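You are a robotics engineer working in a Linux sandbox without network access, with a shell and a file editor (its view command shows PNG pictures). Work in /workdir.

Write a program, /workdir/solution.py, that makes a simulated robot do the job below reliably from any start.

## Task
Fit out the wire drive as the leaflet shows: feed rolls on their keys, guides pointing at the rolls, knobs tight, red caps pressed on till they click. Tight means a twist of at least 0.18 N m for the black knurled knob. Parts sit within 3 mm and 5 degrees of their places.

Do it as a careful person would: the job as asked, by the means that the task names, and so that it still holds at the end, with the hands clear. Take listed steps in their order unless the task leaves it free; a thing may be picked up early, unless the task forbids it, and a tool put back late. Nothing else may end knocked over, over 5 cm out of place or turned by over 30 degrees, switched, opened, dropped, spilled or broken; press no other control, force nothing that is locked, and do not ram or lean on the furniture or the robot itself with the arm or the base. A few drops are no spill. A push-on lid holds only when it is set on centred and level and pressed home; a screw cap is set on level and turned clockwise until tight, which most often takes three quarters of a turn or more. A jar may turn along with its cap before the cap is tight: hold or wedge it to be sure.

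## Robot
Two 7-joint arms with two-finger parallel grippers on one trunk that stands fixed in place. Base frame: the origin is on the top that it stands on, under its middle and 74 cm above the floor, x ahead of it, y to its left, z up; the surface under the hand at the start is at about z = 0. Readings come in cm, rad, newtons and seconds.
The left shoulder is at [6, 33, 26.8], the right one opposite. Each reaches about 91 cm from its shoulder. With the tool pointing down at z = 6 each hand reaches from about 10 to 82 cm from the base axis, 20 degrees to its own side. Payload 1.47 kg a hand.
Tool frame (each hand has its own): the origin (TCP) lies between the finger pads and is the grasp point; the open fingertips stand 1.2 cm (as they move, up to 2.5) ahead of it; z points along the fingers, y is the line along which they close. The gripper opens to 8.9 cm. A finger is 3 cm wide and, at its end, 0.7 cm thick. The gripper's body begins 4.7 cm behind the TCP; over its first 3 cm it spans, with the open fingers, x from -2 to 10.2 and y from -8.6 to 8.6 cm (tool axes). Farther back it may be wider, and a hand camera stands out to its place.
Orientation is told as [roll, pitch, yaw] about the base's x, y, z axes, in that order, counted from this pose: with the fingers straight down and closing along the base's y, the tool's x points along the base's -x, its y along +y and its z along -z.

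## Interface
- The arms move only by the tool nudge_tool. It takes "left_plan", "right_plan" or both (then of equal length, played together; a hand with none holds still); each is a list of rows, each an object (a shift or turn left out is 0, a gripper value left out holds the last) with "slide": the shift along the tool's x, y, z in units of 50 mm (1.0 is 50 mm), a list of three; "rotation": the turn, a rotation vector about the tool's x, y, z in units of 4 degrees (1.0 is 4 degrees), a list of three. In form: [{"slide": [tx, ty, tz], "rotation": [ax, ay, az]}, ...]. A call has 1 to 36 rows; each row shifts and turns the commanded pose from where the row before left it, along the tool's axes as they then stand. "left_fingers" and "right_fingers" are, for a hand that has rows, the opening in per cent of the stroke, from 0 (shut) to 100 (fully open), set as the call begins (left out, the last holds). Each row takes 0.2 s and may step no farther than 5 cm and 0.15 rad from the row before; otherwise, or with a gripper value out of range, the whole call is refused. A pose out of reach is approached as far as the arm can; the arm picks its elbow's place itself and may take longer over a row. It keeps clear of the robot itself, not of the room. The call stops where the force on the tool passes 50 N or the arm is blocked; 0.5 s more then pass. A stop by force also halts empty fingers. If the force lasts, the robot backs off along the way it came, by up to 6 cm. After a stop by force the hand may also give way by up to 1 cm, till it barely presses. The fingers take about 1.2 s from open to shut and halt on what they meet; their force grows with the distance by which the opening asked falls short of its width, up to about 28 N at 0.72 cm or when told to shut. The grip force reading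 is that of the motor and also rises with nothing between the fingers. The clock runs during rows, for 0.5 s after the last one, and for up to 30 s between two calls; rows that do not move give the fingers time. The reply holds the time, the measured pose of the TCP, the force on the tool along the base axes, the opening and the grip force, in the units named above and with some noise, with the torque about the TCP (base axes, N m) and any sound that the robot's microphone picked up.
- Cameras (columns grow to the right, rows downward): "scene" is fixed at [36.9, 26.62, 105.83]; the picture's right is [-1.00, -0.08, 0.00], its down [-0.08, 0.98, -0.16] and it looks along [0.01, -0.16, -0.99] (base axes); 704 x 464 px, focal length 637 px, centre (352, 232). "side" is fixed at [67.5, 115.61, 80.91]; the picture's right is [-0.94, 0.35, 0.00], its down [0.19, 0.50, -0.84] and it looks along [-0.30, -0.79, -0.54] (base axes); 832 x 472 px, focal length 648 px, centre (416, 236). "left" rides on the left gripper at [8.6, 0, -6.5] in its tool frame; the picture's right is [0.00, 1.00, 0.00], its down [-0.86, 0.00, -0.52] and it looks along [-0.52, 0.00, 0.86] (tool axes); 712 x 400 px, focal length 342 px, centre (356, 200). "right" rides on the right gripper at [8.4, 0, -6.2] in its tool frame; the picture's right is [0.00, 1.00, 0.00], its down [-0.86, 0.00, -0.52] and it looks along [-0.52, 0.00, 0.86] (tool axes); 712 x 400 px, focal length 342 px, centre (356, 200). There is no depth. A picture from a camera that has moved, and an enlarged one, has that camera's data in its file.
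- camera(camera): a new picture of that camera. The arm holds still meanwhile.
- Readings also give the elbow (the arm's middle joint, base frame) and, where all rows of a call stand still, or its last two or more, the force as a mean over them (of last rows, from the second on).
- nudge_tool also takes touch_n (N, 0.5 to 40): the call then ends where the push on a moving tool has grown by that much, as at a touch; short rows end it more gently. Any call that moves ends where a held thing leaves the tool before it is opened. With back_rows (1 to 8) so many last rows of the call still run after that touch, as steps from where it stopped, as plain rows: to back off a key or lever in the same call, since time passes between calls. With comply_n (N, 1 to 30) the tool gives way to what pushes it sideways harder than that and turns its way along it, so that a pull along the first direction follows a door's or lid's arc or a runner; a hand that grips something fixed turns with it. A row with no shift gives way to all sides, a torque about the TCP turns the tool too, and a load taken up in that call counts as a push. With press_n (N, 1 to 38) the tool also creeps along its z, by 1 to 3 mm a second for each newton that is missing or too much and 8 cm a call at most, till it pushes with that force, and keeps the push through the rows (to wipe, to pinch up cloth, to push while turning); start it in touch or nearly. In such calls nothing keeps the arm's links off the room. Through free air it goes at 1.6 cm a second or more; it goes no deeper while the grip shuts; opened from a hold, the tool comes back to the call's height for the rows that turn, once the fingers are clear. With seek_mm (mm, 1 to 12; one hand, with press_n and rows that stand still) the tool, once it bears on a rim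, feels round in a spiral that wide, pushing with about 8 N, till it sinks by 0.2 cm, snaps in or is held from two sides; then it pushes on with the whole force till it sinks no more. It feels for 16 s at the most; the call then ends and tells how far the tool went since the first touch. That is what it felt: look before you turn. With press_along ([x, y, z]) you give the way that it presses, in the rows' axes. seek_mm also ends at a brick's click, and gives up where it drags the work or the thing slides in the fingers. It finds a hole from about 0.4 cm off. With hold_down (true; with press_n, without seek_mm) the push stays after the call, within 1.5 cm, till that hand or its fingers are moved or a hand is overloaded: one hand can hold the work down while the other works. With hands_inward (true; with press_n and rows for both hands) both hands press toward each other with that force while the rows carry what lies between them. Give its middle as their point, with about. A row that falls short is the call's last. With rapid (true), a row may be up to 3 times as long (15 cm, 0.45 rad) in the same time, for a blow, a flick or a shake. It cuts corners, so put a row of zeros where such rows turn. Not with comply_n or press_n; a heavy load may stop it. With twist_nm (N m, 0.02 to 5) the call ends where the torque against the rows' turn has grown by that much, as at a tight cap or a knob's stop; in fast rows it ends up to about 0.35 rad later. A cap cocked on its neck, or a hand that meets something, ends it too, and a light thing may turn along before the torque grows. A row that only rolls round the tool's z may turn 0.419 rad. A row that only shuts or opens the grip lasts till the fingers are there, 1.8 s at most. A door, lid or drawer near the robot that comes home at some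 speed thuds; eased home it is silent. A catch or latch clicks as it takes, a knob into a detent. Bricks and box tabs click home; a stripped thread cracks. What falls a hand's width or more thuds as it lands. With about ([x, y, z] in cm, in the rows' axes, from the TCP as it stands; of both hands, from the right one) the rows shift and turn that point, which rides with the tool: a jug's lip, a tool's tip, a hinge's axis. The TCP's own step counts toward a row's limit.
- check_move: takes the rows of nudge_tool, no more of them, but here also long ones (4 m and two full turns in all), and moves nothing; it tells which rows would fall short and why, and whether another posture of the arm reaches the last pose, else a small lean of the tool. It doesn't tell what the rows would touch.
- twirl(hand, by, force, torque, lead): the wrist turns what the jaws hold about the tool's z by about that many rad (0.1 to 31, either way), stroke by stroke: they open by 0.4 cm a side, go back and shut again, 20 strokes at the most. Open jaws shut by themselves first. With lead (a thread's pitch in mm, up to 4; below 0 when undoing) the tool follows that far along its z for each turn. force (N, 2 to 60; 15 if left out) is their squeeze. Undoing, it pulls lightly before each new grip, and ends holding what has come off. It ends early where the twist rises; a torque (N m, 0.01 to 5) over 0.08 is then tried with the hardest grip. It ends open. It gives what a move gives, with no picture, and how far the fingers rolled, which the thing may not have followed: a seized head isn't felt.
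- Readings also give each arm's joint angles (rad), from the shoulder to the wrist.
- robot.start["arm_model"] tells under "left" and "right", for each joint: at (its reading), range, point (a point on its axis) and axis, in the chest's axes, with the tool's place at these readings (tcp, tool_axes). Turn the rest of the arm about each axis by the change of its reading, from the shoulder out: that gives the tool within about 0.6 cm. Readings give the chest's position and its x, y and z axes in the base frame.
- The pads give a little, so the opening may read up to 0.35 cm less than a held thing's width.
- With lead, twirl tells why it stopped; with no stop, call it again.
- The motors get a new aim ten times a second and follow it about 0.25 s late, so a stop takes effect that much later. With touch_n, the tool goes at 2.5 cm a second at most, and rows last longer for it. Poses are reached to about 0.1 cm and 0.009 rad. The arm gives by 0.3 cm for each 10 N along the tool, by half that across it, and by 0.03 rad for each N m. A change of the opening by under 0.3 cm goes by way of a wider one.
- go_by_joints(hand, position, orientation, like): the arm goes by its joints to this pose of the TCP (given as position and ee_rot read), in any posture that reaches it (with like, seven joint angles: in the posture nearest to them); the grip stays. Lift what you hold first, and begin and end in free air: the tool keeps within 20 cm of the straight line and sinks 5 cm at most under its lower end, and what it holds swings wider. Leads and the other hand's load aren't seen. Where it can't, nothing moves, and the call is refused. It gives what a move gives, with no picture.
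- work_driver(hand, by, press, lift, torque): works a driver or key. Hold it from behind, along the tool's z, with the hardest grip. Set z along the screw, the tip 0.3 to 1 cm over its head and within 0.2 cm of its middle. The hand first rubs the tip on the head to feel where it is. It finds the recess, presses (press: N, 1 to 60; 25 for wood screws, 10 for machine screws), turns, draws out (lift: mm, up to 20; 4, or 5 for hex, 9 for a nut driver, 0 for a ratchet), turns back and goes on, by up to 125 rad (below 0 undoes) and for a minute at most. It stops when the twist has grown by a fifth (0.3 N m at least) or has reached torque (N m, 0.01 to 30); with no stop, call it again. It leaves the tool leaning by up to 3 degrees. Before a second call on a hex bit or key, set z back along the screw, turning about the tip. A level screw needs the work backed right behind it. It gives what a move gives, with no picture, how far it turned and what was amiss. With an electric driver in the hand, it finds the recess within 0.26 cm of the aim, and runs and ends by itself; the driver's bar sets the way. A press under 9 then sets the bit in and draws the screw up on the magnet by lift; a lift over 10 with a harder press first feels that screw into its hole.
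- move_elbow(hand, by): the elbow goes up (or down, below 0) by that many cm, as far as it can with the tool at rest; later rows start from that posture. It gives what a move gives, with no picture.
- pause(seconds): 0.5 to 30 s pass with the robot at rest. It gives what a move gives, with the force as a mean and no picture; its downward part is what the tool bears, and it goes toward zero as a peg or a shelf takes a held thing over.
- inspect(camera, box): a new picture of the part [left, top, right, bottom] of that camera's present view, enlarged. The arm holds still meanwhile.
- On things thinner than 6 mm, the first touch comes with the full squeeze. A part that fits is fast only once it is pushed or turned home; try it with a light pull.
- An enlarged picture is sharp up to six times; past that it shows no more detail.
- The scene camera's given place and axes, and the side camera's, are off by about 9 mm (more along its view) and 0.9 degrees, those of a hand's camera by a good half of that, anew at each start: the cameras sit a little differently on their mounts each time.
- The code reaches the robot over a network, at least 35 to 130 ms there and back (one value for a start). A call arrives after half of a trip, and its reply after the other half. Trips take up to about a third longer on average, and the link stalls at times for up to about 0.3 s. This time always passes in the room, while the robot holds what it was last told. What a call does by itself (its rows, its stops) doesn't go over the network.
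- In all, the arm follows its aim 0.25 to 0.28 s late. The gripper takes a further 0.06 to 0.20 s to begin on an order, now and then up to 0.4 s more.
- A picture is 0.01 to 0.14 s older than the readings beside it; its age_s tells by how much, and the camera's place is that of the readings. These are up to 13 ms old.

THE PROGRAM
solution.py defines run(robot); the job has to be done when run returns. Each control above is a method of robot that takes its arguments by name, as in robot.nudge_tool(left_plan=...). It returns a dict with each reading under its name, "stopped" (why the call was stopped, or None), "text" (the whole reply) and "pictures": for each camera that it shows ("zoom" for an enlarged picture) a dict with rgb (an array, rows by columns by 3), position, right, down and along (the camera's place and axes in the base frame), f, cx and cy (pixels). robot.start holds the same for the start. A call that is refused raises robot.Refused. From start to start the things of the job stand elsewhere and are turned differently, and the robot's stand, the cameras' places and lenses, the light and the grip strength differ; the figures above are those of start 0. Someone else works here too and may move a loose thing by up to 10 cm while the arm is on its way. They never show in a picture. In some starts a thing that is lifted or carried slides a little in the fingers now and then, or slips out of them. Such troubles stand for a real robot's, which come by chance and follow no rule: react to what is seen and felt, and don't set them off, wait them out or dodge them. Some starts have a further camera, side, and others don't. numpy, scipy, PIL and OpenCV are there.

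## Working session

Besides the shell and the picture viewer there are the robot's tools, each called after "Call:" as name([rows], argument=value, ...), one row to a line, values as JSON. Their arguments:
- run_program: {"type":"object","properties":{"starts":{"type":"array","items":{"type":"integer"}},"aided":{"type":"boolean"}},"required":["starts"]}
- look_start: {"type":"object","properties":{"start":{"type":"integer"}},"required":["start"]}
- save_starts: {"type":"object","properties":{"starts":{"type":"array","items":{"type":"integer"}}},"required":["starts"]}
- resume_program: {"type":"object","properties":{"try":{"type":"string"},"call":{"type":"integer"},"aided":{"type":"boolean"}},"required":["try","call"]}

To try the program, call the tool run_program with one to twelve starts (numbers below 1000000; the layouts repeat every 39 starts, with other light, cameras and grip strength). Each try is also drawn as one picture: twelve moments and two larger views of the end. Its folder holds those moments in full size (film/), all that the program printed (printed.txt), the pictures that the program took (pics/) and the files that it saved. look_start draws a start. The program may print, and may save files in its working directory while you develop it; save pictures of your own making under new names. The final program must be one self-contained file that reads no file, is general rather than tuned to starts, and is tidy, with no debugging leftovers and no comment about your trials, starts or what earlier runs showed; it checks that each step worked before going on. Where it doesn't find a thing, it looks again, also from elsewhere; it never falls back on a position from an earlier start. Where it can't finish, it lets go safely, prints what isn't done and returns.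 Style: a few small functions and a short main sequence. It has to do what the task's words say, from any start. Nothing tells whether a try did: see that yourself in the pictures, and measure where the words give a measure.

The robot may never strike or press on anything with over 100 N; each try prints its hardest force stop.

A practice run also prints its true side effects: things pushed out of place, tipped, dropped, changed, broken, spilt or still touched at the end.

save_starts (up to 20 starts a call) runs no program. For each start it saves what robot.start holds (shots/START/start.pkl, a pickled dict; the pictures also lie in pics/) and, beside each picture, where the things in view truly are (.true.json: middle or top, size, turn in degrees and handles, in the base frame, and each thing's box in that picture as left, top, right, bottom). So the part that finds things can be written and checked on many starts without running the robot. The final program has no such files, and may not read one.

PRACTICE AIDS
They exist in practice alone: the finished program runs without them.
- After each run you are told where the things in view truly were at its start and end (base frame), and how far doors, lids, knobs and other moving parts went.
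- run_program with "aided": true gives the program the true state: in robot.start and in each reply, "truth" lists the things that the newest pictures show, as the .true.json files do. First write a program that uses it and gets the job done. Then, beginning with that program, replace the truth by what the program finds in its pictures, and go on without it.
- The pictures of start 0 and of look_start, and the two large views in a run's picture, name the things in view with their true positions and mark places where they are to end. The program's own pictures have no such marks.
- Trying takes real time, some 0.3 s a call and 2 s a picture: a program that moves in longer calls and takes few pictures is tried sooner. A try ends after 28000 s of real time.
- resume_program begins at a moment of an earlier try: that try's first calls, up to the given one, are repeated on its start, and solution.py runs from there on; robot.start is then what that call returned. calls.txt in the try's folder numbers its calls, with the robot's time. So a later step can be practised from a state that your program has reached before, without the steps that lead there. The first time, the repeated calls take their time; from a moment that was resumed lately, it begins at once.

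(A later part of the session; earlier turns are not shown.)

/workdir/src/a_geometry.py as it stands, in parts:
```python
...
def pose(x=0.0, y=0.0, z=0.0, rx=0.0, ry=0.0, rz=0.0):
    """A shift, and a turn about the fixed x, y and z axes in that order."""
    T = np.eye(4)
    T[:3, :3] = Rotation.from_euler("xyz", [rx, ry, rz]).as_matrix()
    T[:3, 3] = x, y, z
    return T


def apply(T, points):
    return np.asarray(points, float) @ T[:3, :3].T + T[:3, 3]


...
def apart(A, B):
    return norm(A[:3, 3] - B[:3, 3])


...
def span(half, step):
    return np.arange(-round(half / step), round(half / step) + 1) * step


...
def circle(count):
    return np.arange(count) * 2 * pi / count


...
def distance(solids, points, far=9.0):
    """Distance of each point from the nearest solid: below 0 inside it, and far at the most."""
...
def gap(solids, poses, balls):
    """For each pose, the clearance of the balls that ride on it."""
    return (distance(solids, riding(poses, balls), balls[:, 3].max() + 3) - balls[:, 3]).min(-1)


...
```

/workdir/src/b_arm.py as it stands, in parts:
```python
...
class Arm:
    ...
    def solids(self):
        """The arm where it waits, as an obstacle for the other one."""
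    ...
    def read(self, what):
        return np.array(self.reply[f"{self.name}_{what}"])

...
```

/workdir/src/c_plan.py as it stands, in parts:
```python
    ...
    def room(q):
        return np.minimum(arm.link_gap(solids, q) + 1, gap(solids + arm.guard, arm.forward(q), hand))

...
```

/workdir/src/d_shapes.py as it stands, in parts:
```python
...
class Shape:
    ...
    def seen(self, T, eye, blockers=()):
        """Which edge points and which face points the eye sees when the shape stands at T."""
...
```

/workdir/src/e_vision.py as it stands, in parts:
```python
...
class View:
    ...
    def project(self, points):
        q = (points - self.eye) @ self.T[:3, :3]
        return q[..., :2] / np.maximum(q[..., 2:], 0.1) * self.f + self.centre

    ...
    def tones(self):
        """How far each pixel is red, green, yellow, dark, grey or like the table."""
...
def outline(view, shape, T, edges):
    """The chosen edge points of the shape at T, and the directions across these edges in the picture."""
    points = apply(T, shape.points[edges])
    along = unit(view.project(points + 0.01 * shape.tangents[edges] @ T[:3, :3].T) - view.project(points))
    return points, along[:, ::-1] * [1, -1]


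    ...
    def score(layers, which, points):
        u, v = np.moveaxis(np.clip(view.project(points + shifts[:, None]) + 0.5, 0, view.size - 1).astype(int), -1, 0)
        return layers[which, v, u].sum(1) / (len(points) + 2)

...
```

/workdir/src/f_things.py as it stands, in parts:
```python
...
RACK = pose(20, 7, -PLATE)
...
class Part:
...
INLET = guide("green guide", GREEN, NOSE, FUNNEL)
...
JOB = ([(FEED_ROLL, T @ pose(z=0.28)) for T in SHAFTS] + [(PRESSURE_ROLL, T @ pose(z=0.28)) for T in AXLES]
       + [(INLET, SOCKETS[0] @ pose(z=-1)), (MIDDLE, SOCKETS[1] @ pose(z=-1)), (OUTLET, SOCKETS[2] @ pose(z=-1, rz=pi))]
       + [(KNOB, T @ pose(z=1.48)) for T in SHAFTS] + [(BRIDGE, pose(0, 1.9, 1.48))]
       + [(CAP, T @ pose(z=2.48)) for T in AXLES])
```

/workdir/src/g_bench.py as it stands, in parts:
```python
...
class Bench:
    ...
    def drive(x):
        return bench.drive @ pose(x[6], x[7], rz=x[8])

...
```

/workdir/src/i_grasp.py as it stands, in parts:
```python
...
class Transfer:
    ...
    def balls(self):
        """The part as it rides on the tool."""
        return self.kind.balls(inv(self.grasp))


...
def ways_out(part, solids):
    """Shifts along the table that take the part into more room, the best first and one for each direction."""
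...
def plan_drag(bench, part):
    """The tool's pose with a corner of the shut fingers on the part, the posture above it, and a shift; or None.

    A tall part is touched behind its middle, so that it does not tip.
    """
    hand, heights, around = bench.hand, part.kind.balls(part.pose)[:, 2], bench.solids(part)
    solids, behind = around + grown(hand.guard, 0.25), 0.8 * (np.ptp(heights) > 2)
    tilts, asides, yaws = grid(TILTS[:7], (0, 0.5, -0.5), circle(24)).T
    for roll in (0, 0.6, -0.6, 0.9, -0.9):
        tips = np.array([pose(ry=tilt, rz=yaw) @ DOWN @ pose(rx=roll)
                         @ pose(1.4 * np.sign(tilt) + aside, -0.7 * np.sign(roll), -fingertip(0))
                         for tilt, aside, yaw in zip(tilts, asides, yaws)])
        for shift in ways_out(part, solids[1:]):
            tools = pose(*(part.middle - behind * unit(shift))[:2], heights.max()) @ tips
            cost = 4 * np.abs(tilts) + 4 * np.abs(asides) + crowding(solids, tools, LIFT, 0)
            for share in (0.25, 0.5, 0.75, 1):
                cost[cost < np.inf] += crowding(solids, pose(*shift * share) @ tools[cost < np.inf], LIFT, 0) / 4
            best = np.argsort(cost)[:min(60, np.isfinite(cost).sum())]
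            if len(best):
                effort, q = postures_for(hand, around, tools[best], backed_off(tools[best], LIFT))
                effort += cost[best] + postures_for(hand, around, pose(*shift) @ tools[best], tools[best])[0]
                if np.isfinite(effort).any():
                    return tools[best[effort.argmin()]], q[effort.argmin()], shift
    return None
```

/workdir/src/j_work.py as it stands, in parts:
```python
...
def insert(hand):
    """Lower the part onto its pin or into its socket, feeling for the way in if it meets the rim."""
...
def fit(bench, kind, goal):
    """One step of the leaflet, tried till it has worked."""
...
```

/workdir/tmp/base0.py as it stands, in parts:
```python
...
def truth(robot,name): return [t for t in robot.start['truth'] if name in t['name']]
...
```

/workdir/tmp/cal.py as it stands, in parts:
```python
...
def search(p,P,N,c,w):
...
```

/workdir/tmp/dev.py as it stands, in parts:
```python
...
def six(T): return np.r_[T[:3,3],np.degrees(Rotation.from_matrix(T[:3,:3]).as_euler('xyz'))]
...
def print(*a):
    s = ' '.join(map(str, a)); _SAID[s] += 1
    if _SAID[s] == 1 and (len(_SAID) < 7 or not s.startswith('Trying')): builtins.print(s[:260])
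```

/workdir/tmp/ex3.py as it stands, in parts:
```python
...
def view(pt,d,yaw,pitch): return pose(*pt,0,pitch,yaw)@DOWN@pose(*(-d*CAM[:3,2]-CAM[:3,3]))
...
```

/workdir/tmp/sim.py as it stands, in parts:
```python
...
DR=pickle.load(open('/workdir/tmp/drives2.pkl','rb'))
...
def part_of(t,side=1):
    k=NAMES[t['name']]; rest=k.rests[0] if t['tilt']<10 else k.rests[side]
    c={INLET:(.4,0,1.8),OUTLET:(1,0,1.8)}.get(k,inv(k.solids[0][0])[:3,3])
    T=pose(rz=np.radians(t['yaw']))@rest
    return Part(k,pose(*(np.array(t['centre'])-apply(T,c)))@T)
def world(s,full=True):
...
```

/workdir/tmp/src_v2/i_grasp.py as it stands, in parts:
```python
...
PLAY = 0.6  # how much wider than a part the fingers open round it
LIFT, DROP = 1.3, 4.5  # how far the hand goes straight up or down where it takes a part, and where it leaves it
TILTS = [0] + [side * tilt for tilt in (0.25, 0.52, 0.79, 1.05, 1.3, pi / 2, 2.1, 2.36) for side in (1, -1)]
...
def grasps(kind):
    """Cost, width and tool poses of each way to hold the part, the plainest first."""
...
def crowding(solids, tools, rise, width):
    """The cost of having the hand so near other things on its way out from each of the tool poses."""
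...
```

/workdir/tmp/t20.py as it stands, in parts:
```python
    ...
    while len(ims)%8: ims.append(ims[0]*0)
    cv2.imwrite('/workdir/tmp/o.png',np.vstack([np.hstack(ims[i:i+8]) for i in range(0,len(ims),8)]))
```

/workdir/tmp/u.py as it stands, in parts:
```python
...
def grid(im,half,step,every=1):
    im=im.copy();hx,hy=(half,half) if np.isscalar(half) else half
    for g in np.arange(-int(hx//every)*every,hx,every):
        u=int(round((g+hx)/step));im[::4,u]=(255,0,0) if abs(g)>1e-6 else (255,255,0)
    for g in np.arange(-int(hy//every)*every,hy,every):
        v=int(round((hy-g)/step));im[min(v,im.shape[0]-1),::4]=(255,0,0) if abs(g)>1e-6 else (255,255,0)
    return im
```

```bash
cd /workdir; ls runs/032_start36 runs/032_start38 runs/032_start80; cat runs/032_start36/*.txt | tail -20; cat tmp/dev.py; cat tmp/sub.py; cat tmp/lib.py; cat tmp/t6.py | head -60; cat tmp/sim.py; cat tmp/t11.py
```

```text
runs/032_start36:
calls.txt
film.png
printed.txt
solution.py
trace.txt

runs/032_start38:
calls.txt
film.png
log.pkl
printed.txt
solution.py
trace.txt

runs/032_start80:
calls.txt
film.png
log.pkl
printed.txt
solution.py
trace.txt
1 0.2 s camera
2 3.3 s inspect
3 7.1 s go_by_joints
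4 8.5 s go_by_joints
5 10.3 s go_by_joints
6 11.1 s nudge_tool
7 11.1 s inspect
1 camer  pic 0
2 inspe  pic 1
    # drive 0.888
3 go_by  7.1 [27.9, -51.22, 50.78] [-0.037, 0.042, -0.347] [0.8, -1.1, -0.6] 8.89  dq 0.06 
4 go_by  8.5 [8.65, -42.67, 60.12] [0.032, 0.049, -0.76] [0.0, 0.2, 0.5] 8.89  dq 0.02 
5 go_by  10.3 [30.78, -22.65, 16.23] [0.005, 0.007, 0.007] [-0.2, 0.9, -0.6] 8.87  dq 0.04 
6 nudge  11.1 [30.81, -22.68, 16.31] [-0.001, 0.002, 0.009] [-0.2, -0.5, 0.2] 8.87  
7 inspe  pic 2

# ---- development wrapper
import pickle, time, traceback
np.set_printoptions(precision=3, suppress=True, linewidth=170)
LOG = []
STATE = {}
def six(T): return np.r_[T[:3,3],np.degrees(Rotation.from_matrix(T[:3,:3]).as_euler('xyz'))]
def note(*a):
    if a[0] == '  examined': return
    t = STATE['spy'].trace; t.write('    # ' + ' '.join(str(six(x)) if getattr(x, 'shape', 0) == (4, 4) else f'{x:.3f}' if isinstance(x, (float, np.floating)) else str(x) for x in a).replace('np.float64', '') + '\n'); t.flush()
NAMES={'silver feed roll':FEED_ROLL,'black pressure roll':PRESSURE_ROLL,'green inlet guide':INLET,'white double guide':MIDDLE,'brass outlet guide':OUTLET,'black knurled knob':KNOB,'yellow bridge':BRIDGE,'red axle cap':CAP}
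def true_near(kind,T):
    c=[t for t in STATE['truth'] or [] if NAMES.get(t['name']) is kind]
    if c:
        t=min(c,key=lambda t:norm(t['centre']-T[:3,3])); return ['true']+[t[k] for k in('centre','yaw','tilt')]
_look = Camera.look
def _logged(self, T, point=None, half=3.0, blockers=()):
    import sys
    v = _look(self, T, point, half, blockers); b = STATE.get('bench')
    fr = sys._getframe(1)
    while fr.f_code.co_name in ('look', 'look_at_table'): fr = fr.f_back
    h = next((h for h in (b.hand, b.other) if h.name == self.name), None) if b else None
    LOG.append(dict(k=len(LOG), cam=self.name, tag=fr.f_code.co_name, T=v.T, f=v.f, centre=v.centre, point=point, tool=h and h.tool, opening=h and h.opening,
        drive=b and b.drive, leaflet=b and b.leaflet, half=half, mount=h and h.mount, hold=h and h.hold and (h.hold.kind.name, h.hold.grasp), truth=STATE.get('truth'),
        loose=b and [(p.kind.name, p.pose) for p in b.loose], fitted=b and [(p.kind.name, p.pose) for p in b.fitted]))
    STATE['k'] = len(LOG) - 1
    return v
Camera.look = _logged
_init = Bench.__init__
def _binit(self, robot):
    _init(self, robot); STATE['bench'] = self
Bench.__init__ = _binit
class Spy:
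    def __init__(s, r): s.r, s.start, s.Refused = r, r.start, r.Refused; s.n = 0; STATE['truth'] = r.start.get('truth'); STATE['spy'] = s; s.trace = open('trace.txt', 'w')
    def __getattr__(s, k):
        def f(**a):
            try: out = getattr(s.r, k)(**a); s.n += 1
            except s.Refused as e: s.trace.write(f'    # REFUSED {k} {e}\n'); raise
            if k in ('camera', 'inspect'): STATE['truth'] = out.get('truth')
            h = a.get('hand') or ('left' if 'left_plan' in a else 'right')
            s.trace.write(f"{s.n} {k[:5]} {({x: np.round(y, 2).tolist() for x, y in a.items() if 'plan' not in x and x not in ('like', 'position', 'orientation', 'hand', 'camera', 'box')}) or ''} " + (f"pic {len(LOG)}" if k in ('camera', 'inspect') else ' '.join(str(out.get(x)) for x in ('time', h + '_position', h + '_ee_rot', h + '_force', h + '_width')) + ' ' + str(out.get('stopped') or '')[:150]
                + (f" dq {np.abs(np.subtract(a['like'], out[h + '_joint angles'])).max():.2f}" if 'like' in a else '')
                + ' ' + str({x: str(y)[:120] for x, y in out.items() if x not in ('text', 'pictures', 'truth', 'time', 'stopped') and not x.startswith(('left_', 'right_', 'chest', 'stopped')) and 'joints allow' not in x} or '')) + '\n'); s.trace.flush()
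            return out
        return f
_run = run
def run(robot):
    t = time.process_time()
    try: _run(Spy(robot))
    except Exception as e: print(repr(e), [f"{x.name}:{x.lineno}" for x in traceback.extract_tb(e.__traceback__)])
    finally:
        pickle.dump(LOG, open('log.pkl', 'wb')); print('cpu', round(time.process_time() - t), 'pictures', len(LOG), 'calls', STATE['spy'].n)
import builtins
_SAID = Counter()
def print(*a):
    s = ' '.join(map(str, a)); _SAID[s] += 1
    if _SAID[s] == 1 and (len(_SAID) < 7 or not s.startswith('Trying')): builtins.print(s[:260])
def sub(f,a,b):
    f=f if '/' in f else __import__('glob').glob(f'/workdir/src/{f}_*.py')[0]
    s=open(f).read(); assert s.count(a)==1,(f,a,s.count(a)); open(f,'w').write(s.replace(a,b))
import sys,glob,os,time,json,pickle
sys.path.insert(0,'/workdir/tmp')
import u
from mont import mont
exec(compile(''.join(open(f).read() for f in sorted(glob.glob('/workdir/src/[a-y]_*.py'))),'solution','exec'))
def note(*a): pass
def true_near(*a): pass
np.set_printoptions(precision=3,suppress=True,linewidth=170)
def rgb_of(view): return np.clip(np.exp(view.shade)-8,0,255).astype(np.uint8)[:,:,::-1].copy()
def draw(view,items,half=None,size=380,blockers=()):
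    if half: view=view.patch(apply(items[0][1],items[0][0].spots.mean(0)),half,size/2/half)
    im=rgb_of(view)
    for shape,T in items:
        e,_=shape.seen(T,view.eye,blockers)
        for p in view.project(apply(T,shape.points[e])): cv2.circle(im,tuple(np.round(p*8).astype(int).tolist()),9,(255,0,255),-1,cv2.LINE_AA,3)
    return im
def six(T): return np.r_[T[:3,3],np.degrees(Rotation.from_matrix(T[:3,:3]).as_euler('xyz'))]
def runlog(run):
    L=pickle.load(open(f'/workdir/runs/{run}/log.pkl','rb'))
    fs=[f for f in sorted(glob.glob(f'/workdir/runs/{run}/pics/*.png'),key=lambda f:int(os.path.basename(f).split('_')[0])) if not os.path.basename(f).startswith('000_')]
    for l,f in zip(L,fs[len(fs)-len(L):] if len(fs)>len(L) else fs): l['file']=f
    return L
def viewof(l): return View(np.log(np.float32(cv2.imread(l['file'])[:,:,::-1])+8),l['T'],l['f'],l['centre'])
class Fake:
    def __init__(s,n): s.start=pickle.load(open(f'/workdir/shots/{n%39}/start.pkl','rb'))
from lib import *
NAMES={'silver feed roll':FEED_ROLL,'black pressure roll':PRESSURE_ROLL,'green inlet guide':INLET,'white double guide':MIDDLE,'brass outlet guide':OUTLET,'black knurled knob':KNOB,'yellow bridge':BRIDGE,'red axle cap':CAP}
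BY={k.name:k for k in KINDS}
def truth(s):
    d={}
    for f in glob.glob(f'/workdir/shots/{s%39}/pics/*.true.json'):
        for t in json.load(open(f))['things']: d[tuple(t['centre'])]=t
    return list(d.values())
def centre(p): return apply(p.pose,{INLET:(.4,0,1.8),OUTLET:(1,0,1.8)}.get(p.kind,inv(p.kind.solids[0][0])[:3,3]))
def setup(s,l):
    """bench whose hand 'takes' the logged picture"""
    b=Bench(Fake(s));b.drive=l['drive'];b.leaflet=l['leaflet']
    if l['cam']=='right': b.hand,b.other=b.other,b.hand
    v=viewof(l); v.blockers=placed(finger_solids(l['opening']),l['tool'])
    b.hand.look=lambda *a:v
    b.loose=[Part(BY[k],T) for k,T in l['loose']]; b.fitted=[Part(BY[k],T) for k,T in l['fitted']]
    return b,look_at_table(b)
from t6 import *
DR=pickle.load(open('/workdir/tmp/drives2.pkl','rb'))
def setq(h,q,opening=None):
    T=h.forward(q); r=dict(h.reply); n=h.name
    r[n+'_joint angles']=q; r[n+'_position']=T[:3,3]; r[n+'_ee_rot']=Rotation.from_matrix((T@DOWN)[:3,:3]).as_euler('xyz')
    if opening is not None: r[n+'_width']=opening
    h.reply=r
SW=[]
Arm.swing=lambda s,q:(setq(s,q),SW.append(s.tool),True)[2]
Arm.nudge=lambda s,*a,**k:None
def part_of(t,side=1):
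    k=NAMES[t['name']]; rest=k.rests[0] if t['tilt']<10 else k.rests[side]
    c={INLET:(.4,0,1.8),OUTLET:(1,0,1.8)}.get(k,inv(k.solids[0][0])[:3,3])
    T=pose(rz=np.radians(t['yaw']))@rest
    return Part(k,pose(*(np.array(t['centre'])-apply(T,c)))@T)
def world(s,full=True):
    b=Bench(Fake(s)); b.drive=DR[s][0]
    b.hand,b.other=sorted((b.hand,b.other),key=lambda h:apart(h.foot,b.drive))
    b.change_hands(); b.change_hands(); SW.clear()
    if full:
        T=[t for t in truth(s) if t['name']=='leaflet']
        b.leaflet=pose(*T[0]['centre'][:2],rz=np.radians(T[0]['yaw']))@pose(y=-9.65) if T else b.drive@pose(0,19,-PLATE)
        b.loose=[part_of(t,DR[s][2].get(t['name'],1)) for t in truth(s) if t['name']!='leaflet']
    return b
from sim import *
from multiprocessing import Pool
def work(s):
    SW.clear(); b=world(s); near=b.hand; t0=time.time(); out=[]; rng=np.random.default_rng(s)
    for kind,seat in JOB:
        goal=b.drive@seat@pose(rz=rng.uniform(0,6.3)*(kind is FEED_ROLL))
        parts=[p for p in b.loose if p.kind is kind]
        if not parts: out.append('?'); b.fitted.append(Part(kind,goal)); continue
        txt=''; z=0; p=None
        for n in range(6):
          try:
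            p,tr=choose(b,parts,goal)
            if not tr:
                if not plan_drag(b,p): b.change_hands()
                h=b.hand; w=plan_drag(b,p)
                if not w: txt+='[STUCK]'; break
                tool,q,shift=w; setq(h,h.q,0); b.travel(q); p.pose=pose(*shift)@p.pose
                txt+="[drag]"; continue
            if tr.hand is not b.hand: b.change_hands()
            h=b.hand
            tilt=[np.degrees(np.arccos(np.clip(-(T@tr.grasp)[2,2],-1,1))) for T in (p.pose,tr.goal)]
            txt+='F'*(h is not near)+f'{tr.cost:.0f}'+('' if max(tilt)<1 else f"t{tilt[0]:.0f}" if abs(tilt[0]-tilt[1])<1 else f"t{tilt[0]:.0f}/{tilt[1]:.0f}")+'w'*int(tr.pick[5]<0)+'W'*int(tr.place[5]<0)
            setq(h,h.q,tr.width+PLAY); b.travel(tr.pick); b.loose.remove(p); h.hold=tr; SW.clear()
            try: b.travel(tr.place)
            except Failed: b.loose.append(p); raise
            finally: h.hold=None
            z=max([T[2,3] for T in SW]+[z])
            if on_drive(tr.goal): break
            p=Part(kind,tr.goal); b.loose.append(p); parts=[p]; txt+='>'
          except Failed as f: txt+=f'[{str(f)[:21]}]'
        out.append(txt+(f'^{z:.0f}' if z>30 else ''))
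        if p in b.loose: b.loose.remove(p)
        b.fitted.append(Part(kind,goal))
    print(s,f'{time.time()-t0:.0f}s',' '.join(out),flush=True)
if __name__=='__main__':
    with Pool(2) as p: p.map(work,list(map(int,sys.argv[1:])) or list(DR),1)
```

```bash
cd /workdir; grep -n "=====\|FAILED\|measured\|found\|held\|seated\|slid\|plan\|lowered" runs/032_start38/trace.txt | sed -n 1,200p | cut -c1-260 | sed -n '55,125p'
```

```text
274:    # plan right 4.148 [ 38.479 -45.008   5.356 180.      0.     -0.086] [   0.    0.   -1.    0.    0. -180.]
281:    # measured 0.977 [ 38.493 -44.99    0.2     0.      0.      0.106] was [ 38.479 -45.008   0.2     0.      0.     -0.086] ['true', [38.5, -45.0, 2.0], 0.0, 0]
292:    # held 0.905 0 [-0.024  0.003  0.06  -0.161  0.436 -0.29 ] ['true', [31.5, -25.0, 13.1], 90.0, 0] [ 31.47  -24.994  13.12 ]
293:    # held 0.940 84 [-0.035  0.     0.099 -0.146  0.558 -0.136] ['true', [31.5, -25.0, 13.1], 90.0, 0] [ 31.47  -24.994  13.12 ]
294:    # slid 0.068
297:    # lowered [ 0.001 -0.032  0.01   0.     0.115 -0.033]
302:    # seated 0.963 81 [-0.007 -0.026 -0.008  0.     0.    -0.   ] ['true', [31.5, -25.0, 8.6], 90.0, 0] [ 31.498 -24.998   8.6  ]
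303:    # ===== 6 brass guide
304:    # plan right 2.647 [ 39.701 -54.201   5.156 180.      0.    -41.692] [  7.8   0.   -1.    0.    0.  180. ]
312:    # measured 0.948 [ 39.739 -54.153   0.      0.      0.    138.628] was [ 39.701 -54.201   0.      0.      0.    138.308] ['true', [39.0, -53.5, 1.8], 139.0, 0]
319:246 go_by  475.5 [36.42, -42.19, 21.18] [0.002, 0.096, 1.974] [-0.1, -0.4, -0.5] 0.02 stopped (right hand): the held thing left the tool; the commanded pose is now the measured one dq 1.12 
320:    # FAILED the right arm did not arrive (stopped (right hand): the held thing left the tool; the commanded pose is now the measured one)
326:    # found brass guide [ 39.304 -46.317   0.2     0.      0.    -63.11 ] 0.426
328:    # found brass guide [ 39.379 -48.139   0.2     0.      0.     96.05 ] 0.427
334:    # found brass guide [ 38.685 -46.557   0.2     0.      0.    -51.155] 0.432
336:    # found brass guide [ 39.458 -47.669   0.2     0.      0.    125.514] 0.660
337:    # plan right 2.657 [ 39.458 -47.669   5.356 180.      0.    125.514] [  7.8   0.   -1.    0.    0.  180. ]
343:    # measured 0.800 [ 39.526 -47.583   0.2     0.      0.    120.898] was [ 39.458 -47.669   0.2     0.      0.    125.514] ['true', [39.3, -47.3, 3.2], 52.0, 90]
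353:    # held 0.713 0 [ 0.029 -0.001  0.016 -0.162  0.239 -0.278] ['true', [31.5, -32.5, 14.3], 132.0, 90] [ 31.487 -32.843  13.06 ]
354:    # held 0.682 87 [-0.005 -0.007  0.946 -0.296  0.829  0.329] ['true', [31.5, -32.5, 14.3], 132.0, 90] [ 31.487 -32.843  13.06 ]
355:    # held 0.667 87 [  0.389  -0.007   1.17   -0.027 -30.932   0.458] ['true', [31.5, -32.5, 14.3], 132.0, 90] [ 31.487 -32.843  13.06 ]
356:    # slid 0.041
359:    # lowered [-0.004  0.001  0.01  -0.115  0.172  0.082]
364:    # seated 0.732 82 [-0.027  0.026 -0.083  0.     0.    -0.   ] ['true', [31.5, -32.4, 9.8], 92.0, 90] [ 31.501 -32.798   8.6  ]
365:    # ===== 7 knob
366:    # plan right 7.478 [ 21.745 -49.553   3.832 180.    -14.324 135.   ] [-28.     -8.     -7.8     0.      0.    -39.707]
372:    # measured 0.720 [ 21.337 -49.196   0.      0.      0.      0.   ] was [ 21.387 -49.195   0.      0.      0.      0.   ] ['true', [21.3, -49.2, 1.3], 173.0, 0]
382:    # held 0.927 0 [-0.022 -0.004  0.066  0.007  0.346  0.073] ['true', [23.5, 3.0, 5.8], 44.0, 0] [23.518  3.009  5.791]
383:    # held 0.915 82 [-0.035 -0.004  0.085 -0.034  0.279  0.033] ['true', [23.5, 3.0, 5.8], 44.0, 0] [23.518  3.009  5.791]
384:    # slid 0.043
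387:    # lowered [-0.01  -0.084 -0.009  0.041  0.041  0.106]
391:    # plan right 1.253 [ 23.488   2.999   3.895 180.      0.    -24.686] [ -3.4   -1.9    1.48   0.     0.   -45.  ]
397:    # measured 0.831 [  23.463    3.      -0.       0.       0.    -129.686] was [  23.488    2.999   -0.       0.       0.    -129.686] ['true', [23.4, 3.0, 1.3], 43.0, 0]
406:    # held 0.937 0 [-0.059 -0.009  0.054 -0.118  0.212  0.104] ['true', [29.6, -21.5, 15.1], 38.0, 0] [ 29.662 -21.48   15.12 ]
407:    # slid 0.021
410:    # lowered [-0.107 -0.016  0.92   0.03  -0.111 -0.136]
411:313 nudge {'press_n': 10, 'seek_mm': 3, 'press_along': [0.0, -0.0, 1.0]} 633.9 [29.64, -21.64, 13.81] [-0.011, -0.002, 2.616] [-0.5, -0.3, 0.4] 2.61 stopped in row 2 (right hand): it sank and bears again, or is held from two sides; the commanded pose is no
427:    # ===== 8 knob
428:    # plan right 4.587 [ 19.494 -39.043   3.895 180.      0.    -75.   ] [   3.4    -1.9     1.48    0.      0.   -165.  ]
437:    # measured 0.807 [ 19.501 -39.125   0.      0.      0.      0.   ] was [ 19.494 -39.043   0.      0.      0.      0.   ] ['true', [19.5, -39.1, 1.3], -142.0, 0]
444:    # REFUSED go_by_joints it found no way there; nothing moved
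453:    # held 0.924 0 [-0.067 -0.006  0.045  0.242  0.302 -0.069] ['true', [29.5, -28.4, 15.1], -36.0, 0] [ 29.615 -28.409  15.05 ]
454:    # held 0.924 79 [-0.067 -0.006  0.045  0.242  0.302 -0.069] ['true', [29.5, -28.4, 15.1], -36.0, 0] [ 29.615 -28.409  15.05 ]
455:    # slid 0.031
458:    # lowered [ 0.003 -0.041  0.61   0.081  0.14   0.15 ]
473:    # ===== 9 bridge
474:    # plan left 4.261 [ 16.928 -14.237   2.76  180.      0.    -74.999] [  0.     1.9    1.48   0.     0.   180.  ]
483:    # measured 0.940 [ 17.626 -16.937   0.      0.      0.    105.014] was [ 17.64  -16.893   0.      0.      0.    105.001] ['true', [17.6, -16.9, 0.5], 105.0, 0]
496:    # held 0.967 0 [-0.005  0.014  0.053 -0.087  0.267  0.052] ['true', [33.5, -24.9, 14.2], 90.0, 0] [ 33.458 -24.971  14.214]
497:    # slid 0.042
500:    # lowered [-0.012 -0.007  0.024  0.286 -0.115  0.162]
505:    # seated 0.849 126 [-0.044 -0.008  0.009  0.     0.    -0.   ] ['true', [33.4, -25.0, 9.8], 90.0, 0] [ 33.398 -24.998   9.78 ]
506:    # ===== 10 cap
507:    # plan right 3.163 [  24.236  -56.614    2.86  -180.       0.    -150.   ] [  -3.4     1.9     2.48    0.      0.   -150.  ]
517:    # measured 0.971 [ 24.3 -56.6   0.    0.    0.    0. ] was [ 24.236 -56.614   0.      0.      0.      0.   ] ['true', [24.3, -56.6, 0.8], -116.0, 0]
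527:    # held 0.939 0 [-0.019  0.002  0.244 -0.038  0.462  0.008] ['true', [33.4, -21.6, 15.3], 2.0, 0] [ 33.371 -21.625  15.55 ]
528:    # slid 0.181
532:    # lowered [ 0.029  0.014  0.146  0.002  0.071 -0.029]
545:    # ===== 11 cap
546:    # plan right 4.715 [ 27.026 -45.604   2.944 180.     14.324 -30.   ] [  3.4    1.9    2.48   0.     0.   105.  ]
553:    # measured 0.985 [ 27.076 -45.651   0.      0.      0.      0.   ] was [ 27.088 -45.639   0.      0.      0.      0.   ] ['true', [27.1, -45.7, 0.8], -155.0, 0]
563:    # held 0.968 0 [-0.019 -0.004  0.084 -0.127  0.529  0.1  ] ['true', [33.4, -28.4, 15.5], -140.0, 0] [ 33.42  -28.352  15.52 ]
564:    # slid 0.048
567:    # lowered [ 0.051 -0.031  0.65  -0.106  0.26  -0.296]
568:438 nudge {'press_n': 10, 'seek_mm': 3, 'press_along': [0.25, -0.0, 0.97]} 1197.8 [33.28, -28.37, 13.27] [0.004, -0.246, 2.875] [-0.5, 0.3, -0.1] 1.73 stopped in row 2 (right hand): it sank and bears again, or is held from two sides; the commanded pose is 
```

View /workdir/runs/032_start38/film.png

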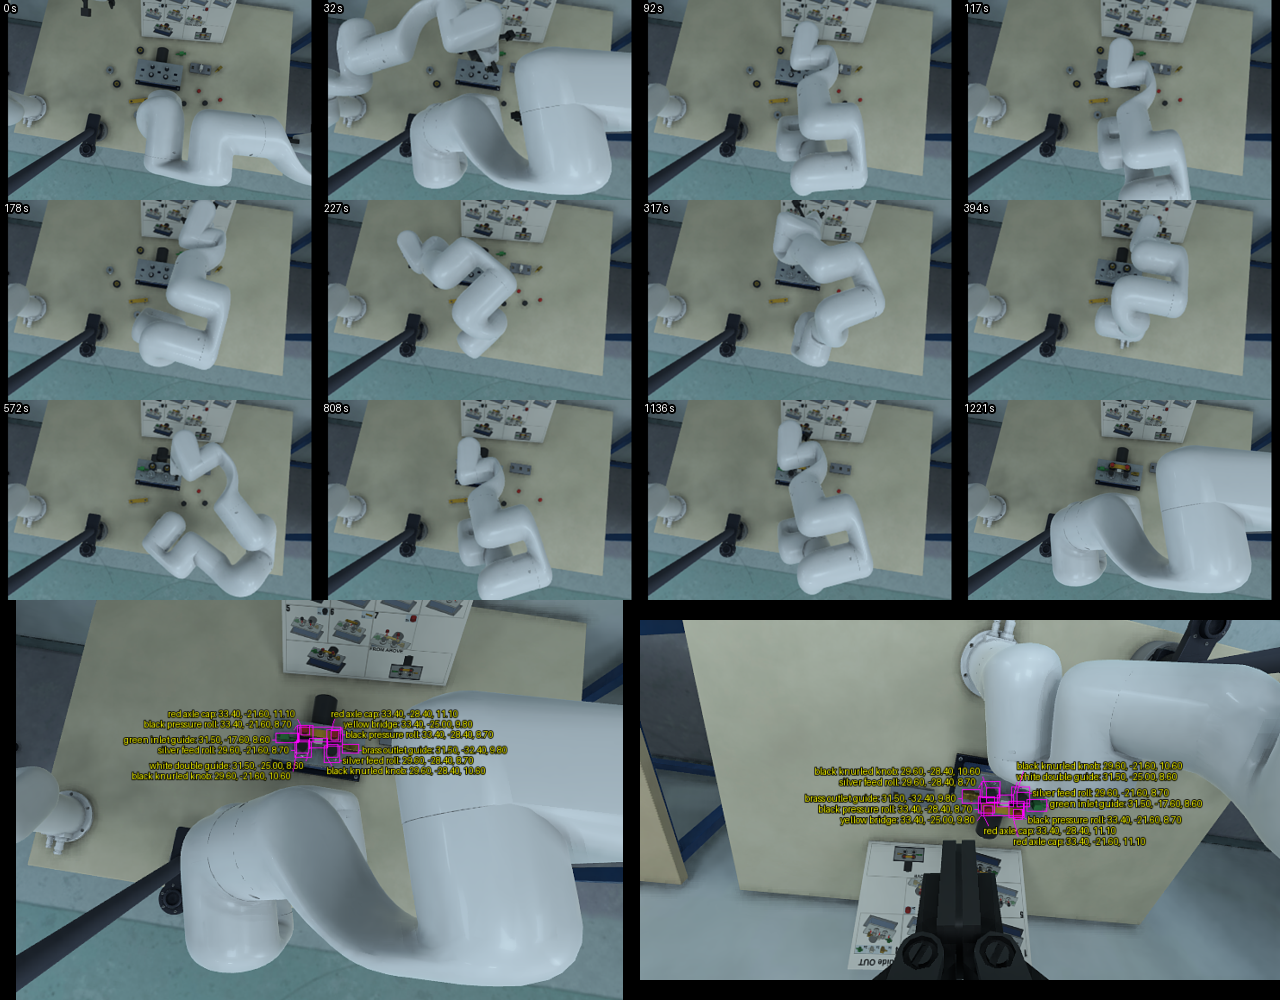

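```bash
cd /workdir; python3 - <<'E'
import re,glob,collections
S=collections.defaultdict(list);H=collections.defaultdict(list);M=collections.defaultdict(list)
for f in sorted(glob.glob('runs/0[23]*/trace.txt')):
    if int(f[5:8])<22: continue
    k=None;last=None
    for l in open(f):
        m=re.search(r'===== \d+ (.*)',l)
        if m:k=m.group(1)
        m=re.search(r'# seated ([\d.]+) (\d+)',l)
        if m:S[k].append((float(m.group(1)),f[5:-10]))
        m=re.search(r'# measured ([-\d.]+)',l)
        if m:M[k].append((float(m.group(1)),f[5:-10]))
        m=re.search(r'# held ([\d.]+)',l)
        if m:last=max(last or 0,float(m.group(1)))
        if '# slid' in l: H[k].append((last,f[5:-10]));last=None
for n,D in(('seated',S),('held',H),('meas',M)):
    print(n)
    for k,v in D.items():
        v.sort();print('  ',k,len(v),[f'{a:.2f}:{b[:3]}/{b[9:]}' for a,b in v[:7]],'med',v[len(v)//2][0])
E
```

```text
seated
   feed roll 87 ['0.75:027/21', '0.78:027/64', '0.79:026/9', '0.80:022/53', '0.80:027/13', '0.81:027/7', '0.81:032/108'] med 0.889
   pressure roll 86 ['0.87:027/21', '0.89:022/53', '0.91:022/72', '0.92:026/26', '0.92:026/24', '0.92:032/108', '0.93:022/72'] med 0.981
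   green guide 41 ['0.92:027/22', '0.92:032/38', '0.93:032/87', '0.93:022/58', '0.94:022/64', '0.94:026/26', '0.94:027/21'] med 0.979
   white guide 41 ['0.86:027/13', '0.88:027/32', '0.89:026/3', '0.90:022/54', '0.91:022/50', '0.92:026/7', '0.92:032/91'] med 0.951
   brass guide 41 ['0.73:032/38', '0.88:027/21', '0.89:026/26', '0.91:032/29', '0.93:022/54', '0.94:026/3', '0.95:026/39'] med 0.976
   bridge 36 ['0.80:027/13', '0.83:027/22', '0.85:022/50', '0.85:032/38', '0.86:027/21', '0.87:027/28', '0.87:022/55'] med 0.931
   None 14 ['0.83:025/50', '0.92:025/50', '0.94:025/50', '0.94:025/7', '0.94:025/50', '0.94:025/50', '0.95:025/50'] med 0.978
held
   feed roll 97 ['0.64:022/39', '0.71:022/39', '0.79:022/58', '0.87:027/13', '0.88:022/54', '0.89:032/80', '0.90:032/109'] med 0.951
   pressure roll 86 ['0.92:026/22', '0.92:026/39', '0.92:027/64', '0.92:032/108', '0.94:022/51', '0.94:022/54', '0.94:027/22'] med 0.969
   green guide 49 ['0.75:027/34', '0.79:026/24', '0.80:022/40', '0.81:026/3', '0.84:022/64', '0.88:027/4', '0.88:027/64'] med 0.934
   white guide 44 ['0.72:026/9', '0.76:027/64', '0.76:022/72', '0.78:027/4', '0.79:027/27', '0.79:027/7', '0.81:032/87'] med 0.885
   brass guide 42 ['0.71:032/38', '0.81:027/27', '0.83:022/50', '0.84:027/7', '0.85:022/64', '0.85:032/91', '0.86:026/22'] med 0.93
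   knob 115 ['0.71:026/22', '0.76:027/34', '0.76:027/28', '0.76:027/4', '0.77:022/58', '0.77:032/91', '0.77:022/53'] med 0.861
   bridge 38 ['0.88:022/54', '0.89:022/58', '0.92:022/59', '0.94:026/3', '0.94:027/22', '0.95:032/108', '0.95:022/51'] med 0.967
   cap 72 ['0.88:032/64', '0.89:026/3', '0.89:026/39', '0.89:026/39', '0.89:032/108', '0.91:032/29', '0.91:022/53'] med 0.955
   None 18 ['0.67:025/50', '0.69:025/11', '0.80:025/50', '0.83:025/53', '0.83:025/7', '0.88:025/7', '0.88:025/7'] med 0.907
meas
   feed roll 217 ['0.46:022/39', '0.48:022/39', '0.49:022/39', '0.49:022/39', '0.50:022/39', '0.51:022/39', '0.52:022/39'] med 0.913
   pressure roll 93 ['0.76:022/40', '0.77:026/26', '0.77:027/64', '0.77:032/64', '0.78:022/53', '0.79:032/109', '0.79:026/24'] med 0.889
   green guide 85 ['0.00:032/80', '0.00:032/80', '0.00:032/80', '0.00:032/80', '0.00:032/80', '0.41:027/29', '0.50:027/29'] med 0.924
   white guide 47 ['0.67:026/9', '0.76:027/13', '0.84:026/26', '0.87:027/32', '0.87:027/32', '0.89:032/29', '0.89:026/64'] med 0.943
   brass guide 44 ['0.72:027/4', '0.74:026/26', '0.74:027/32', '0.79:032/87', '0.80:032/38', '0.82:027/39', '0.83:022/54'] med 0.907
   knob 160 ['0.00:022/50', '0.00:022/64', '0.00:026/22', '0.00:026/3', '0.00:026/3', '0.00:026/64', '0.00:026/64'] med 0.814
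   bridge 43 ['0.00:027/32', '0.89:027/13', '0.90:032/29', '0.91:022/40', '0.91:027/22', '0.91:026/6', '0.92:022/72'] med 0.934
   cap 74 ['0.93:027/32', '0.94:022/53', '0.94:022/55', '0.95:022/56', '0.96:027/22', '0.96:022/40', '0.96:022/54'] med 0.971
   None 84 ['0.36:025/53', '0.60:025/11', '0.68:025/50', '0.73:025/53', '0.76:025/11', '0.78:025/7', '0.79:025/53'] med 0.922
```

```bash
cd /workdir; export OMP_NUM_THREADS=1; sed -n '/^def ways_out\|^def plan_drag/,/^    return None/p' tmp/src_v6a/i_*; cat > tmp/t40.py <<'E'
from sim import *
import collections
C=collections.Counter()
for s in DR:
    D=DR[s][0]
    for t in truth(s):
        if 'guide' in t['name'] and abs(t['centre'][2]-2.0)<0.05:
            p=part_of(t); x=six(inv(D@RACK)@p.pose); C[(p.kind.name,)+tuple(np.round(x[:3]*2)/2+0)+(round(x[5]/5)*5,)]+=1
for k in sorted(C): print([str(x) for x in k],C[k])
b=world(2); p=[p for p in b.loose if p.kind is INLET][0]
print(six(inv(b.drive)@p.pose))
for q in b.loose:
    if apart(q.pose,p.pose)<12: print(q.kind.name,six(inv(b.drive)@q.pose))
print([apply(inv(b.drive)@pose(*b.drive[:3,3]),w) for w in ways_out(p,b.solids(p)[1:])])
E
cd tmp; python3 t40.py
```

```text
def plan_drag(bench, part):
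    """The tool's pose with the shut fingertips on the part, the posture above, and a shift into the open; or None."""
    hand, balls, around = bench.hand, part.kind.balls(part.pose), bench.solids(part)
    solids = around + hand.guard
    shifts = np.array([apply(pose(rz=angle), (length, 0, 0)) for angle in circle(24) for length in (3, 5, 7)])
    ways = np.array([[pose(*shift * share) for share in np.linspace(0, 1, 8)] for shift in shifts])
    room = gap(solids[1:], ways, balls)
    merit = np.where(room.min(1) > np.minimum(room[:, 0] - 0.1, 0.2), room[:, -1] - 0.1 * norm(shifts, axis=1), -np.inf)
    top = pose(*part.middle[:2], balls[:, 2].max())
    tilts, asides = np.array([(tilt, 1.2 * np.sign(tilt) + aside) for tilt in TILTS[:7] for aside in (0, 0.6, -0.6)]).T
    tools = np.array([top @ pose(ry=tilt, rz=yaw) @ DOWN @ pose(aside, 0, -fingertip(0))
                      for tilt, aside in zip(tilts, asides) for yaw in circle(24)])
    plainness = np.repeat(4 * np.abs(tilts) + np.abs(asides), 24) + crowding(solids, tools, LIFT, 0)
    tools, plainness = tools[np.isfinite(plainness)], plainness[np.isfinite(plainness)]
    for i in np.argsort(-merit)[:min(12, np.isfinite(merit).sum()) if len(tools) else 0]:
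        cost = plainness + np.max([crowding(solids, way @ tools, LIFT, 0) for way in ways[i, 1::2]], 0)
        effort, q = postures_for(hand, around, tools, backed_off(tools, LIFT))
        cost += effort + postures_for(hand, around, ways[i, -1] @ tools, tools)[0]
        if np.isfinite(cost).any():
            return tools[cost.argmin()], q[cost.argmin()], shifts[i]
    return None
['brass guide', '4.0', '-0.5', '0.0', '90'] 1
['brass guide', '4.0', '0.0', '0.0', '90'] 11
['green guide', '-4.0', '0.0', '0.0', '90'] 6
['white guide', '0.0', '-0.5', '0.0', '90'] 1
['white guide', '0.0', '0.0', '0.0', '90'] 13
[ 15.486   3.172  -7.1   -90.      0.    167.507]
green guide [ 15.486   3.172  -7.1   -90.      0.    167.507]
cap [ 17.067  -1.66   -7.75    0.      0.    -86.493]
[]
```

```bash
cd /workdir; export OMP_NUM_THREADS=1; python3 - <<'E'
import sys; sys.path.insert(0,'tmp'); from sub import sub
sub('i','''    merit = (room[..., -1] - room[..., 0] - (0.3, 0.5, 0.7)) * (room.min(2) > np.minimum(room[..., 0] - 0.1, 0.2))
    return [shifts[i, merit[i].argmax()] for i in np.argsort(-merit.max(1)) if merit[i].max() > 0]
''','''    merit = np.where(room.min(2) > np.minimum(room[..., 0] - 0.1, 0.2), room[..., -1] - (0.3, 0.5, 0.7), -np.inf)
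    return [shifts[i, merit[i].argmax()] for i in np.argsort(-merit.max(1))[:12] if np.isfinite(merit[i]).any()]
''')
sub('e','''    best = poses[0], 0.0
    for T in poses:
        edges, faces = shape.seen(T, view.eye, [*blockers, *view.blockers])
        points, across = outline(view, shape, T, edges)
        directions = np.round(np.arctan2(across[:, 1], across[:, 0]) * 8 / pi).astype(int) % 8
        scores = (1 - tone_weight) * score(view.edges, directions, points)
''','''    best = poses[0], 0.0
    for T in poses:
        edges, faces = shape.seen(T, view.eye, [*blockers, *view.blockers])
        points, across = outline(view, shape, T, edges)
        directions = np.round(np.arctan2(across[:, 1], across[:, 0]) * 8 / pi).astype(int) % 8
        scores = (1 - tone_weight) * score(view.edges, directions, points)
''')
sub('e','''        u, v = np.moveaxis(np.clip(view.project(points + shifts[:, None]) + 0.5, 0, view.size - 1).astype(int), -1, 0)
        return layers[which, v, u].sum(1) / (len(points) + 2)
''','''        return np.concatenate([view.pick(layers, which, points + some[:, None]).sum(1) / (len(points) + 2)
                               for some in np.array_split(shifts, 1 + len(shifts) // 500)])
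''')
sub('e','''    def patch(self, point, half, scale):
''','''    def pick(self, layers, which, points):
        """For each point, the value of its layer where the picture shows the point."""
        u, v = np.moveaxis(np.clip(self.project(points) + 0.5, 0, self.size - 1).astype(int), -1, 0)
        return layers[which, v, u]

    def patch(self, point, half, scale):
''')
sub('h','''    u, v = np.clip(small.project(apply(fit.pose, shape.spots[faces])) + 0.5, 0, small.size - 1).astype(int).T
    tone = small.tones[shape.tones[faces], v, u].sum() / (faces.sum() + 1)
''','''    tone = small.pick(small.tones, shape.tones[faces], apply(fit.pose, shape.spots[faces])).sum() / (faces.sum() + 1)
''')
E
cd tmp; time timeout 550 python3 t11.py 2 25
```

```text
25 43s 2 7wW^41 3 3 5 4 5W 4w [drag]9t30>3W F10t14>F3 F3 F3
2 269s 7t30 5w 3 F2 [drag][drag][drag][drag][drag][drag] 5 2 2 1 4 3 2
real	4m29.499s
user	5m3.515s
sys	0m5.544s
```

```bash
cd /workdir; export OMP_NUM_THREADS=1; python3 - <<'E'
import sys; sys.path.insert(0,'tmp'); from sub import sub
sub('i','''    merit = np.where(room.min(2) > np.minimum(room[..., 0] - 0.1, 0.2), room[..., -1] - (0.3, 0.5, 0.7), -np.inf)
    return [shifts[i, merit[i].argmax()] for i in np.argsort(-merit.max(1))[:12] if np.isfinite(merit[i]).any()]
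''','''    above = part.middle + (0, 0, 7)
    gain = room[..., -1] - room[..., 0] + distance(solids, above + shifts) - distance(solids, above)
    merit = (gain - (0.3, 0.5, 0.7)) * (room.min(2) > np.minimum(room[..., 0] - 0.1, 0.1))
    return [shifts[i, merit[i].argmax()] for i in np.argsort(-merit.max(1)) if merit[i].max() > 0]
''')
sub('i','that take the part into more room, the best first and one for each direction','that give more room round and above the part, the best first, one to each side')
E
cd tmp; python3 t40.py | tail -1; time timeout 550 python3 t11.py 2 25 9 28
```

```text
[array([5.   , 0.044, 0.   ]), array([2.891, 0.802, 0.   ])]
25 48s 2 7wW^41 3 3 5 4 5W 4w [drag]9t30>3W F10t14>F3 F3 F3
2 107s 7t30 5w 3 F2 [drag][drag]17t60/30>2^60 5 2 1 1 4 3 2
9 92s F1 F1^60 F2 F6t14w^49 [drag]F11>11w>13t60/30W 5 3 2 4w 3 3 2
28 68s 4 3 2 2 [drag][STUCK] 4 3 4w 4w 4 3 3
real	2m55.863s
user	5m11.080s
sys	0m1.570s
```

```bash
cd /workdir; export OMP_NUM_THREADS=1; cat > tmp/t41.py <<'E'
from sim import *
s=int(sys.argv[1]); b=world(s)
for kind,seat in JOB[:4]:
    p=[p for p in b.loose if p.kind is kind]
    if p: b.loose.remove(p[0])
    b.fitted.append(Part(kind,b.drive@seat))
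p=[p for p in b.loose if p.kind is INLET][0]
ims=[]
def pic():
    g=np.stack([*np.meshgrid(span(15,0.075),-span(15,0.075)),np.zeros((401,401))],-1)+[*c[:2],0]
    im=np.full((401,401,3),255,np.uint8)
    im[distance(b.solids(p)[1:]+b.hand.guard,g+(0,0,7))<0]=200
    im[distance(b.solids(p)[1:]+b.hand.guard,g+(0,0,.5))<0]=100
    im[distance(p.solids(),g+(0,0,.7))<0]=(0,200,0)
    ims.append(im)
c=p.middle
for n in range(3):
    pic()
    t=time.time(); w=ways_out(p,b.solids(p)[1:]); print(six(inv(b.drive)@p.pose),np.round(w,1)[:,:2].tolist() if w else w)
    w=plan_drag(b,p); print(w and (six(w[0]),w[2]),time.time()-t)
    if not w: break
    p.pose=pose(*w[2])@p.pose
cv2.imwrite('/workdir/tmp/o.png',np.hstack(ims))
E
cd tmp; python3 t41.py 28
```

```text
[ 15.243   3.786  -7.1    90.      0.    -46.065] [[-1.3, -4.8], [-0.0, -5.0], [-4.3, -2.5], [-6.8, -1.8], [-3.0, 0.0]]
(array([ 34.088, -39.022,   3.826, 180.   ,   0.   , -90.   ]), array([-1.294, -4.83 ,  0.   ])) 0.4434969425201416
[ 20.071   2.486  -7.1    90.      0.    -46.065] []
None 0.20282816886901855
```

View /workdir/tmp/o.png

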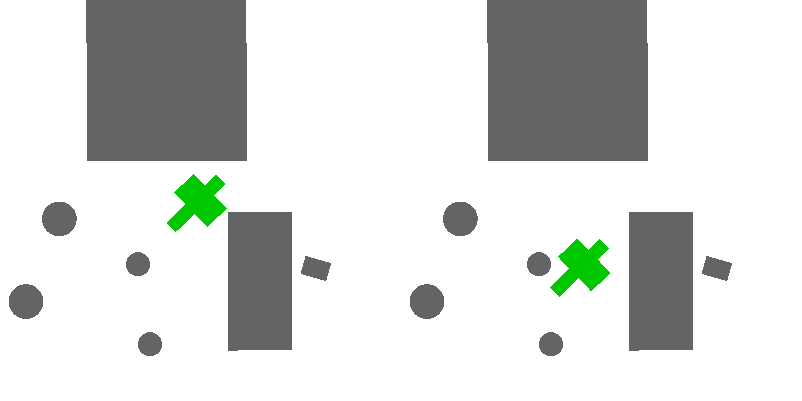

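```bash
cd /workdir; export OMP_NUM_THREADS=1; python3 - <<'E'
import sys,re; sys.path.insert(0,'tmp'); from sub import sub
s=open('src/i_grasp.py').read()
a=s.index('def ways_out'); b=s.index('def plan_drag')
s=s[:a]+'''def open_above(kind, poses, solids):
    """For each of the poses, all turned alike, whether a part that lies so can be gripped from straight above."""
    free = np.zeros(len(poses), bool)
    for _, width, tools in grasps(kind):
        for tool in tools[(poses[0] @ tools)[:, 2, 2] < -0.98]:
            free[~free] = np.isfinite(crowding(solids, poses[~free] @ tool, LIFT, width + PLAY))
    return free


def ways_out(part, solids):
    """Shifts along the table that take the part into more room, the best first and one for each direction."""
    lengths, above = np.array([3, 5, 7, 9]), part.middle + (0, 0, 7)
    shifts = np.array([apply(pose(rz=angle), (length, 0, 0)) for angle, length in product(circle(24), lengths)])
    ways = np.array([[pose(*shift * share) for share in np.linspace(0, 1, 10)] for shift in shifts])
    room, headroom = gap(solids[1:], ways, part.kind.balls(part.pose)), distance(solids[1:], above + ways[..., :3, 3])
    gain = (room + headroom / 3) @ np.r_[-1, np.zeros(8), 1] - norm(shifts, axis=1) / 10
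    gain += 5 * open_above(part.kind, ways[:, -1] @ part.pose, solids)
    gain = (gain * (room.min(1) > np.minimum(room[:, 0] - 0.1, 0.1))).reshape(-1, len(lengths))
    return [shifts[len(lengths) * i + gain[i].argmax()] for i in np.argsort(-gain.max(1)) if gain[i].max() > 0]


'''+s[b:]
s=s.replace('ways_out(part, solids[1:])','shifts').replace('''    tilts, asides, yaws = grid(TILTS[:7], (0, 0.5, -0.5), circle(24)).T
''','''    (tilts, asides, yaws), shifts = grid(TILTS[:7], (0, 0.5, -0.5), circle(24)).T, ways_out(part, solids)
''')
open('src/i_grasp.py','w').write(s)
E
cd tmp; sed -i 's/b.solids(p)\[1:\]); print/b.solids(p)); print/' t41.py; python3 t41.py 28 & python3 t41.py 2; wait;  time timeout 500 python3 t11.py 2 28 25 9
```

```text
[ 15.486   3.172  -7.1   -90.      0.    167.507] [[3.5, -3.5], [2.6, -1.5]]
(array([ 44.512, -33.439,   3.826, 180.   ,   0.   , -60.   ]), array([ 3.536, -3.536,  0.   ])) 1.129624605178833
[ 20.486   3.216  -7.1   -90.      0.    167.507] [[1.3, -4.8], [-0.0, -5.0], [-1.8, -6.8], [3.5, -6.1], [-3.5, -6.1], [6.4, -6.4], [2.6, -1.5], [-1.5, 2.6]]
(array([  48.048,  -36.975,    3.826, -180.   ,    0.   , -150.   ]), array([ 1.294, -4.83 ,  0.   ])) 1.0469059944152832
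[ 24.838   0.755  -7.1   -90.      0.    167.507] [[2.9, -0.8], [-2.6, -1.5], [2.6, -1.5], [2.1, -2.1], [-2.1, -2.1], [-2.9, -0.8], [9.0, 0.0], [-0.8, 2.9], [1.5, -2.6], [-1.5, -2.6], [-3.0, 0.0], [0.0, 3.0], [-1.5, 2.6], [2.9, 0.8], [0.8, -2.9], [-0.8, -2.9], [-0.0, -3.0], [0.8, 2.9], [-2.9, 0.8], [-2.1, 2.1], [2.6, 1.5], [1.5, 2.6], [2.1, 2.1], [-2.6, 1.5]]
(array([  49.342,  -41.804,    3.826, -180.   ,    0.   , -150.   ]), array([ 2.898, -0.776,  0.   ])) 0.8711609840393066
[ 15.243   3.786  -7.1    90.      0.    -46.065] [[-0.8, -2.9], [-0.0, -5.0], [-7.0, 0.0], [-2.9, -0.8], [-2.6, -1.5]]
(array([ 34.088, -39.022,   3.826, 180.   ,   0.   , -90.   ]), array([-0.776, -2.898,  0.   ])) 1.1708204746246338
[ 18.14    3.006  -7.1    90.      0.    -46.065] [[-0.0, -3.0], [-0.8, -2.9], [0.8, -2.9]]
(array([ 32.778, -41.387,   4.097, 180.   ,  14.324, -45.   ]), array([-0., -3.,  0.])) 1.1148343086242676
[ 21.14    3.002  -7.1    90.      0.    -46.065] [[0.0, 3.0], [0.8, -2.9], [-2.1, -2.1]]
(array([  33.311,  -44.92 ,    3.826, -180.   ,    0.   , -120.   ]), array([0., 3., 0.])) 1.0429799556732178
28 48s 4 3 2 2 [drag]11>10t60/30 4 3 4w 4w 4 3 3
25 43s 2 7wW^41 3 3 5 4 5W 4w [drag]7wW 8w>4 4 7t30
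9 88s F1 F1^60 F2 F6t14w^49 [drag]F11>11w>13t60/30W 5 3 2 4w 3 3 2
2 277s 7t30 5w 3 F2 [drag][drag][drag][drag][drag][drag] 5 2 2 1 4 3 2
real	4m37.965s
user	7m26.600s
sys	0m6.685s
```

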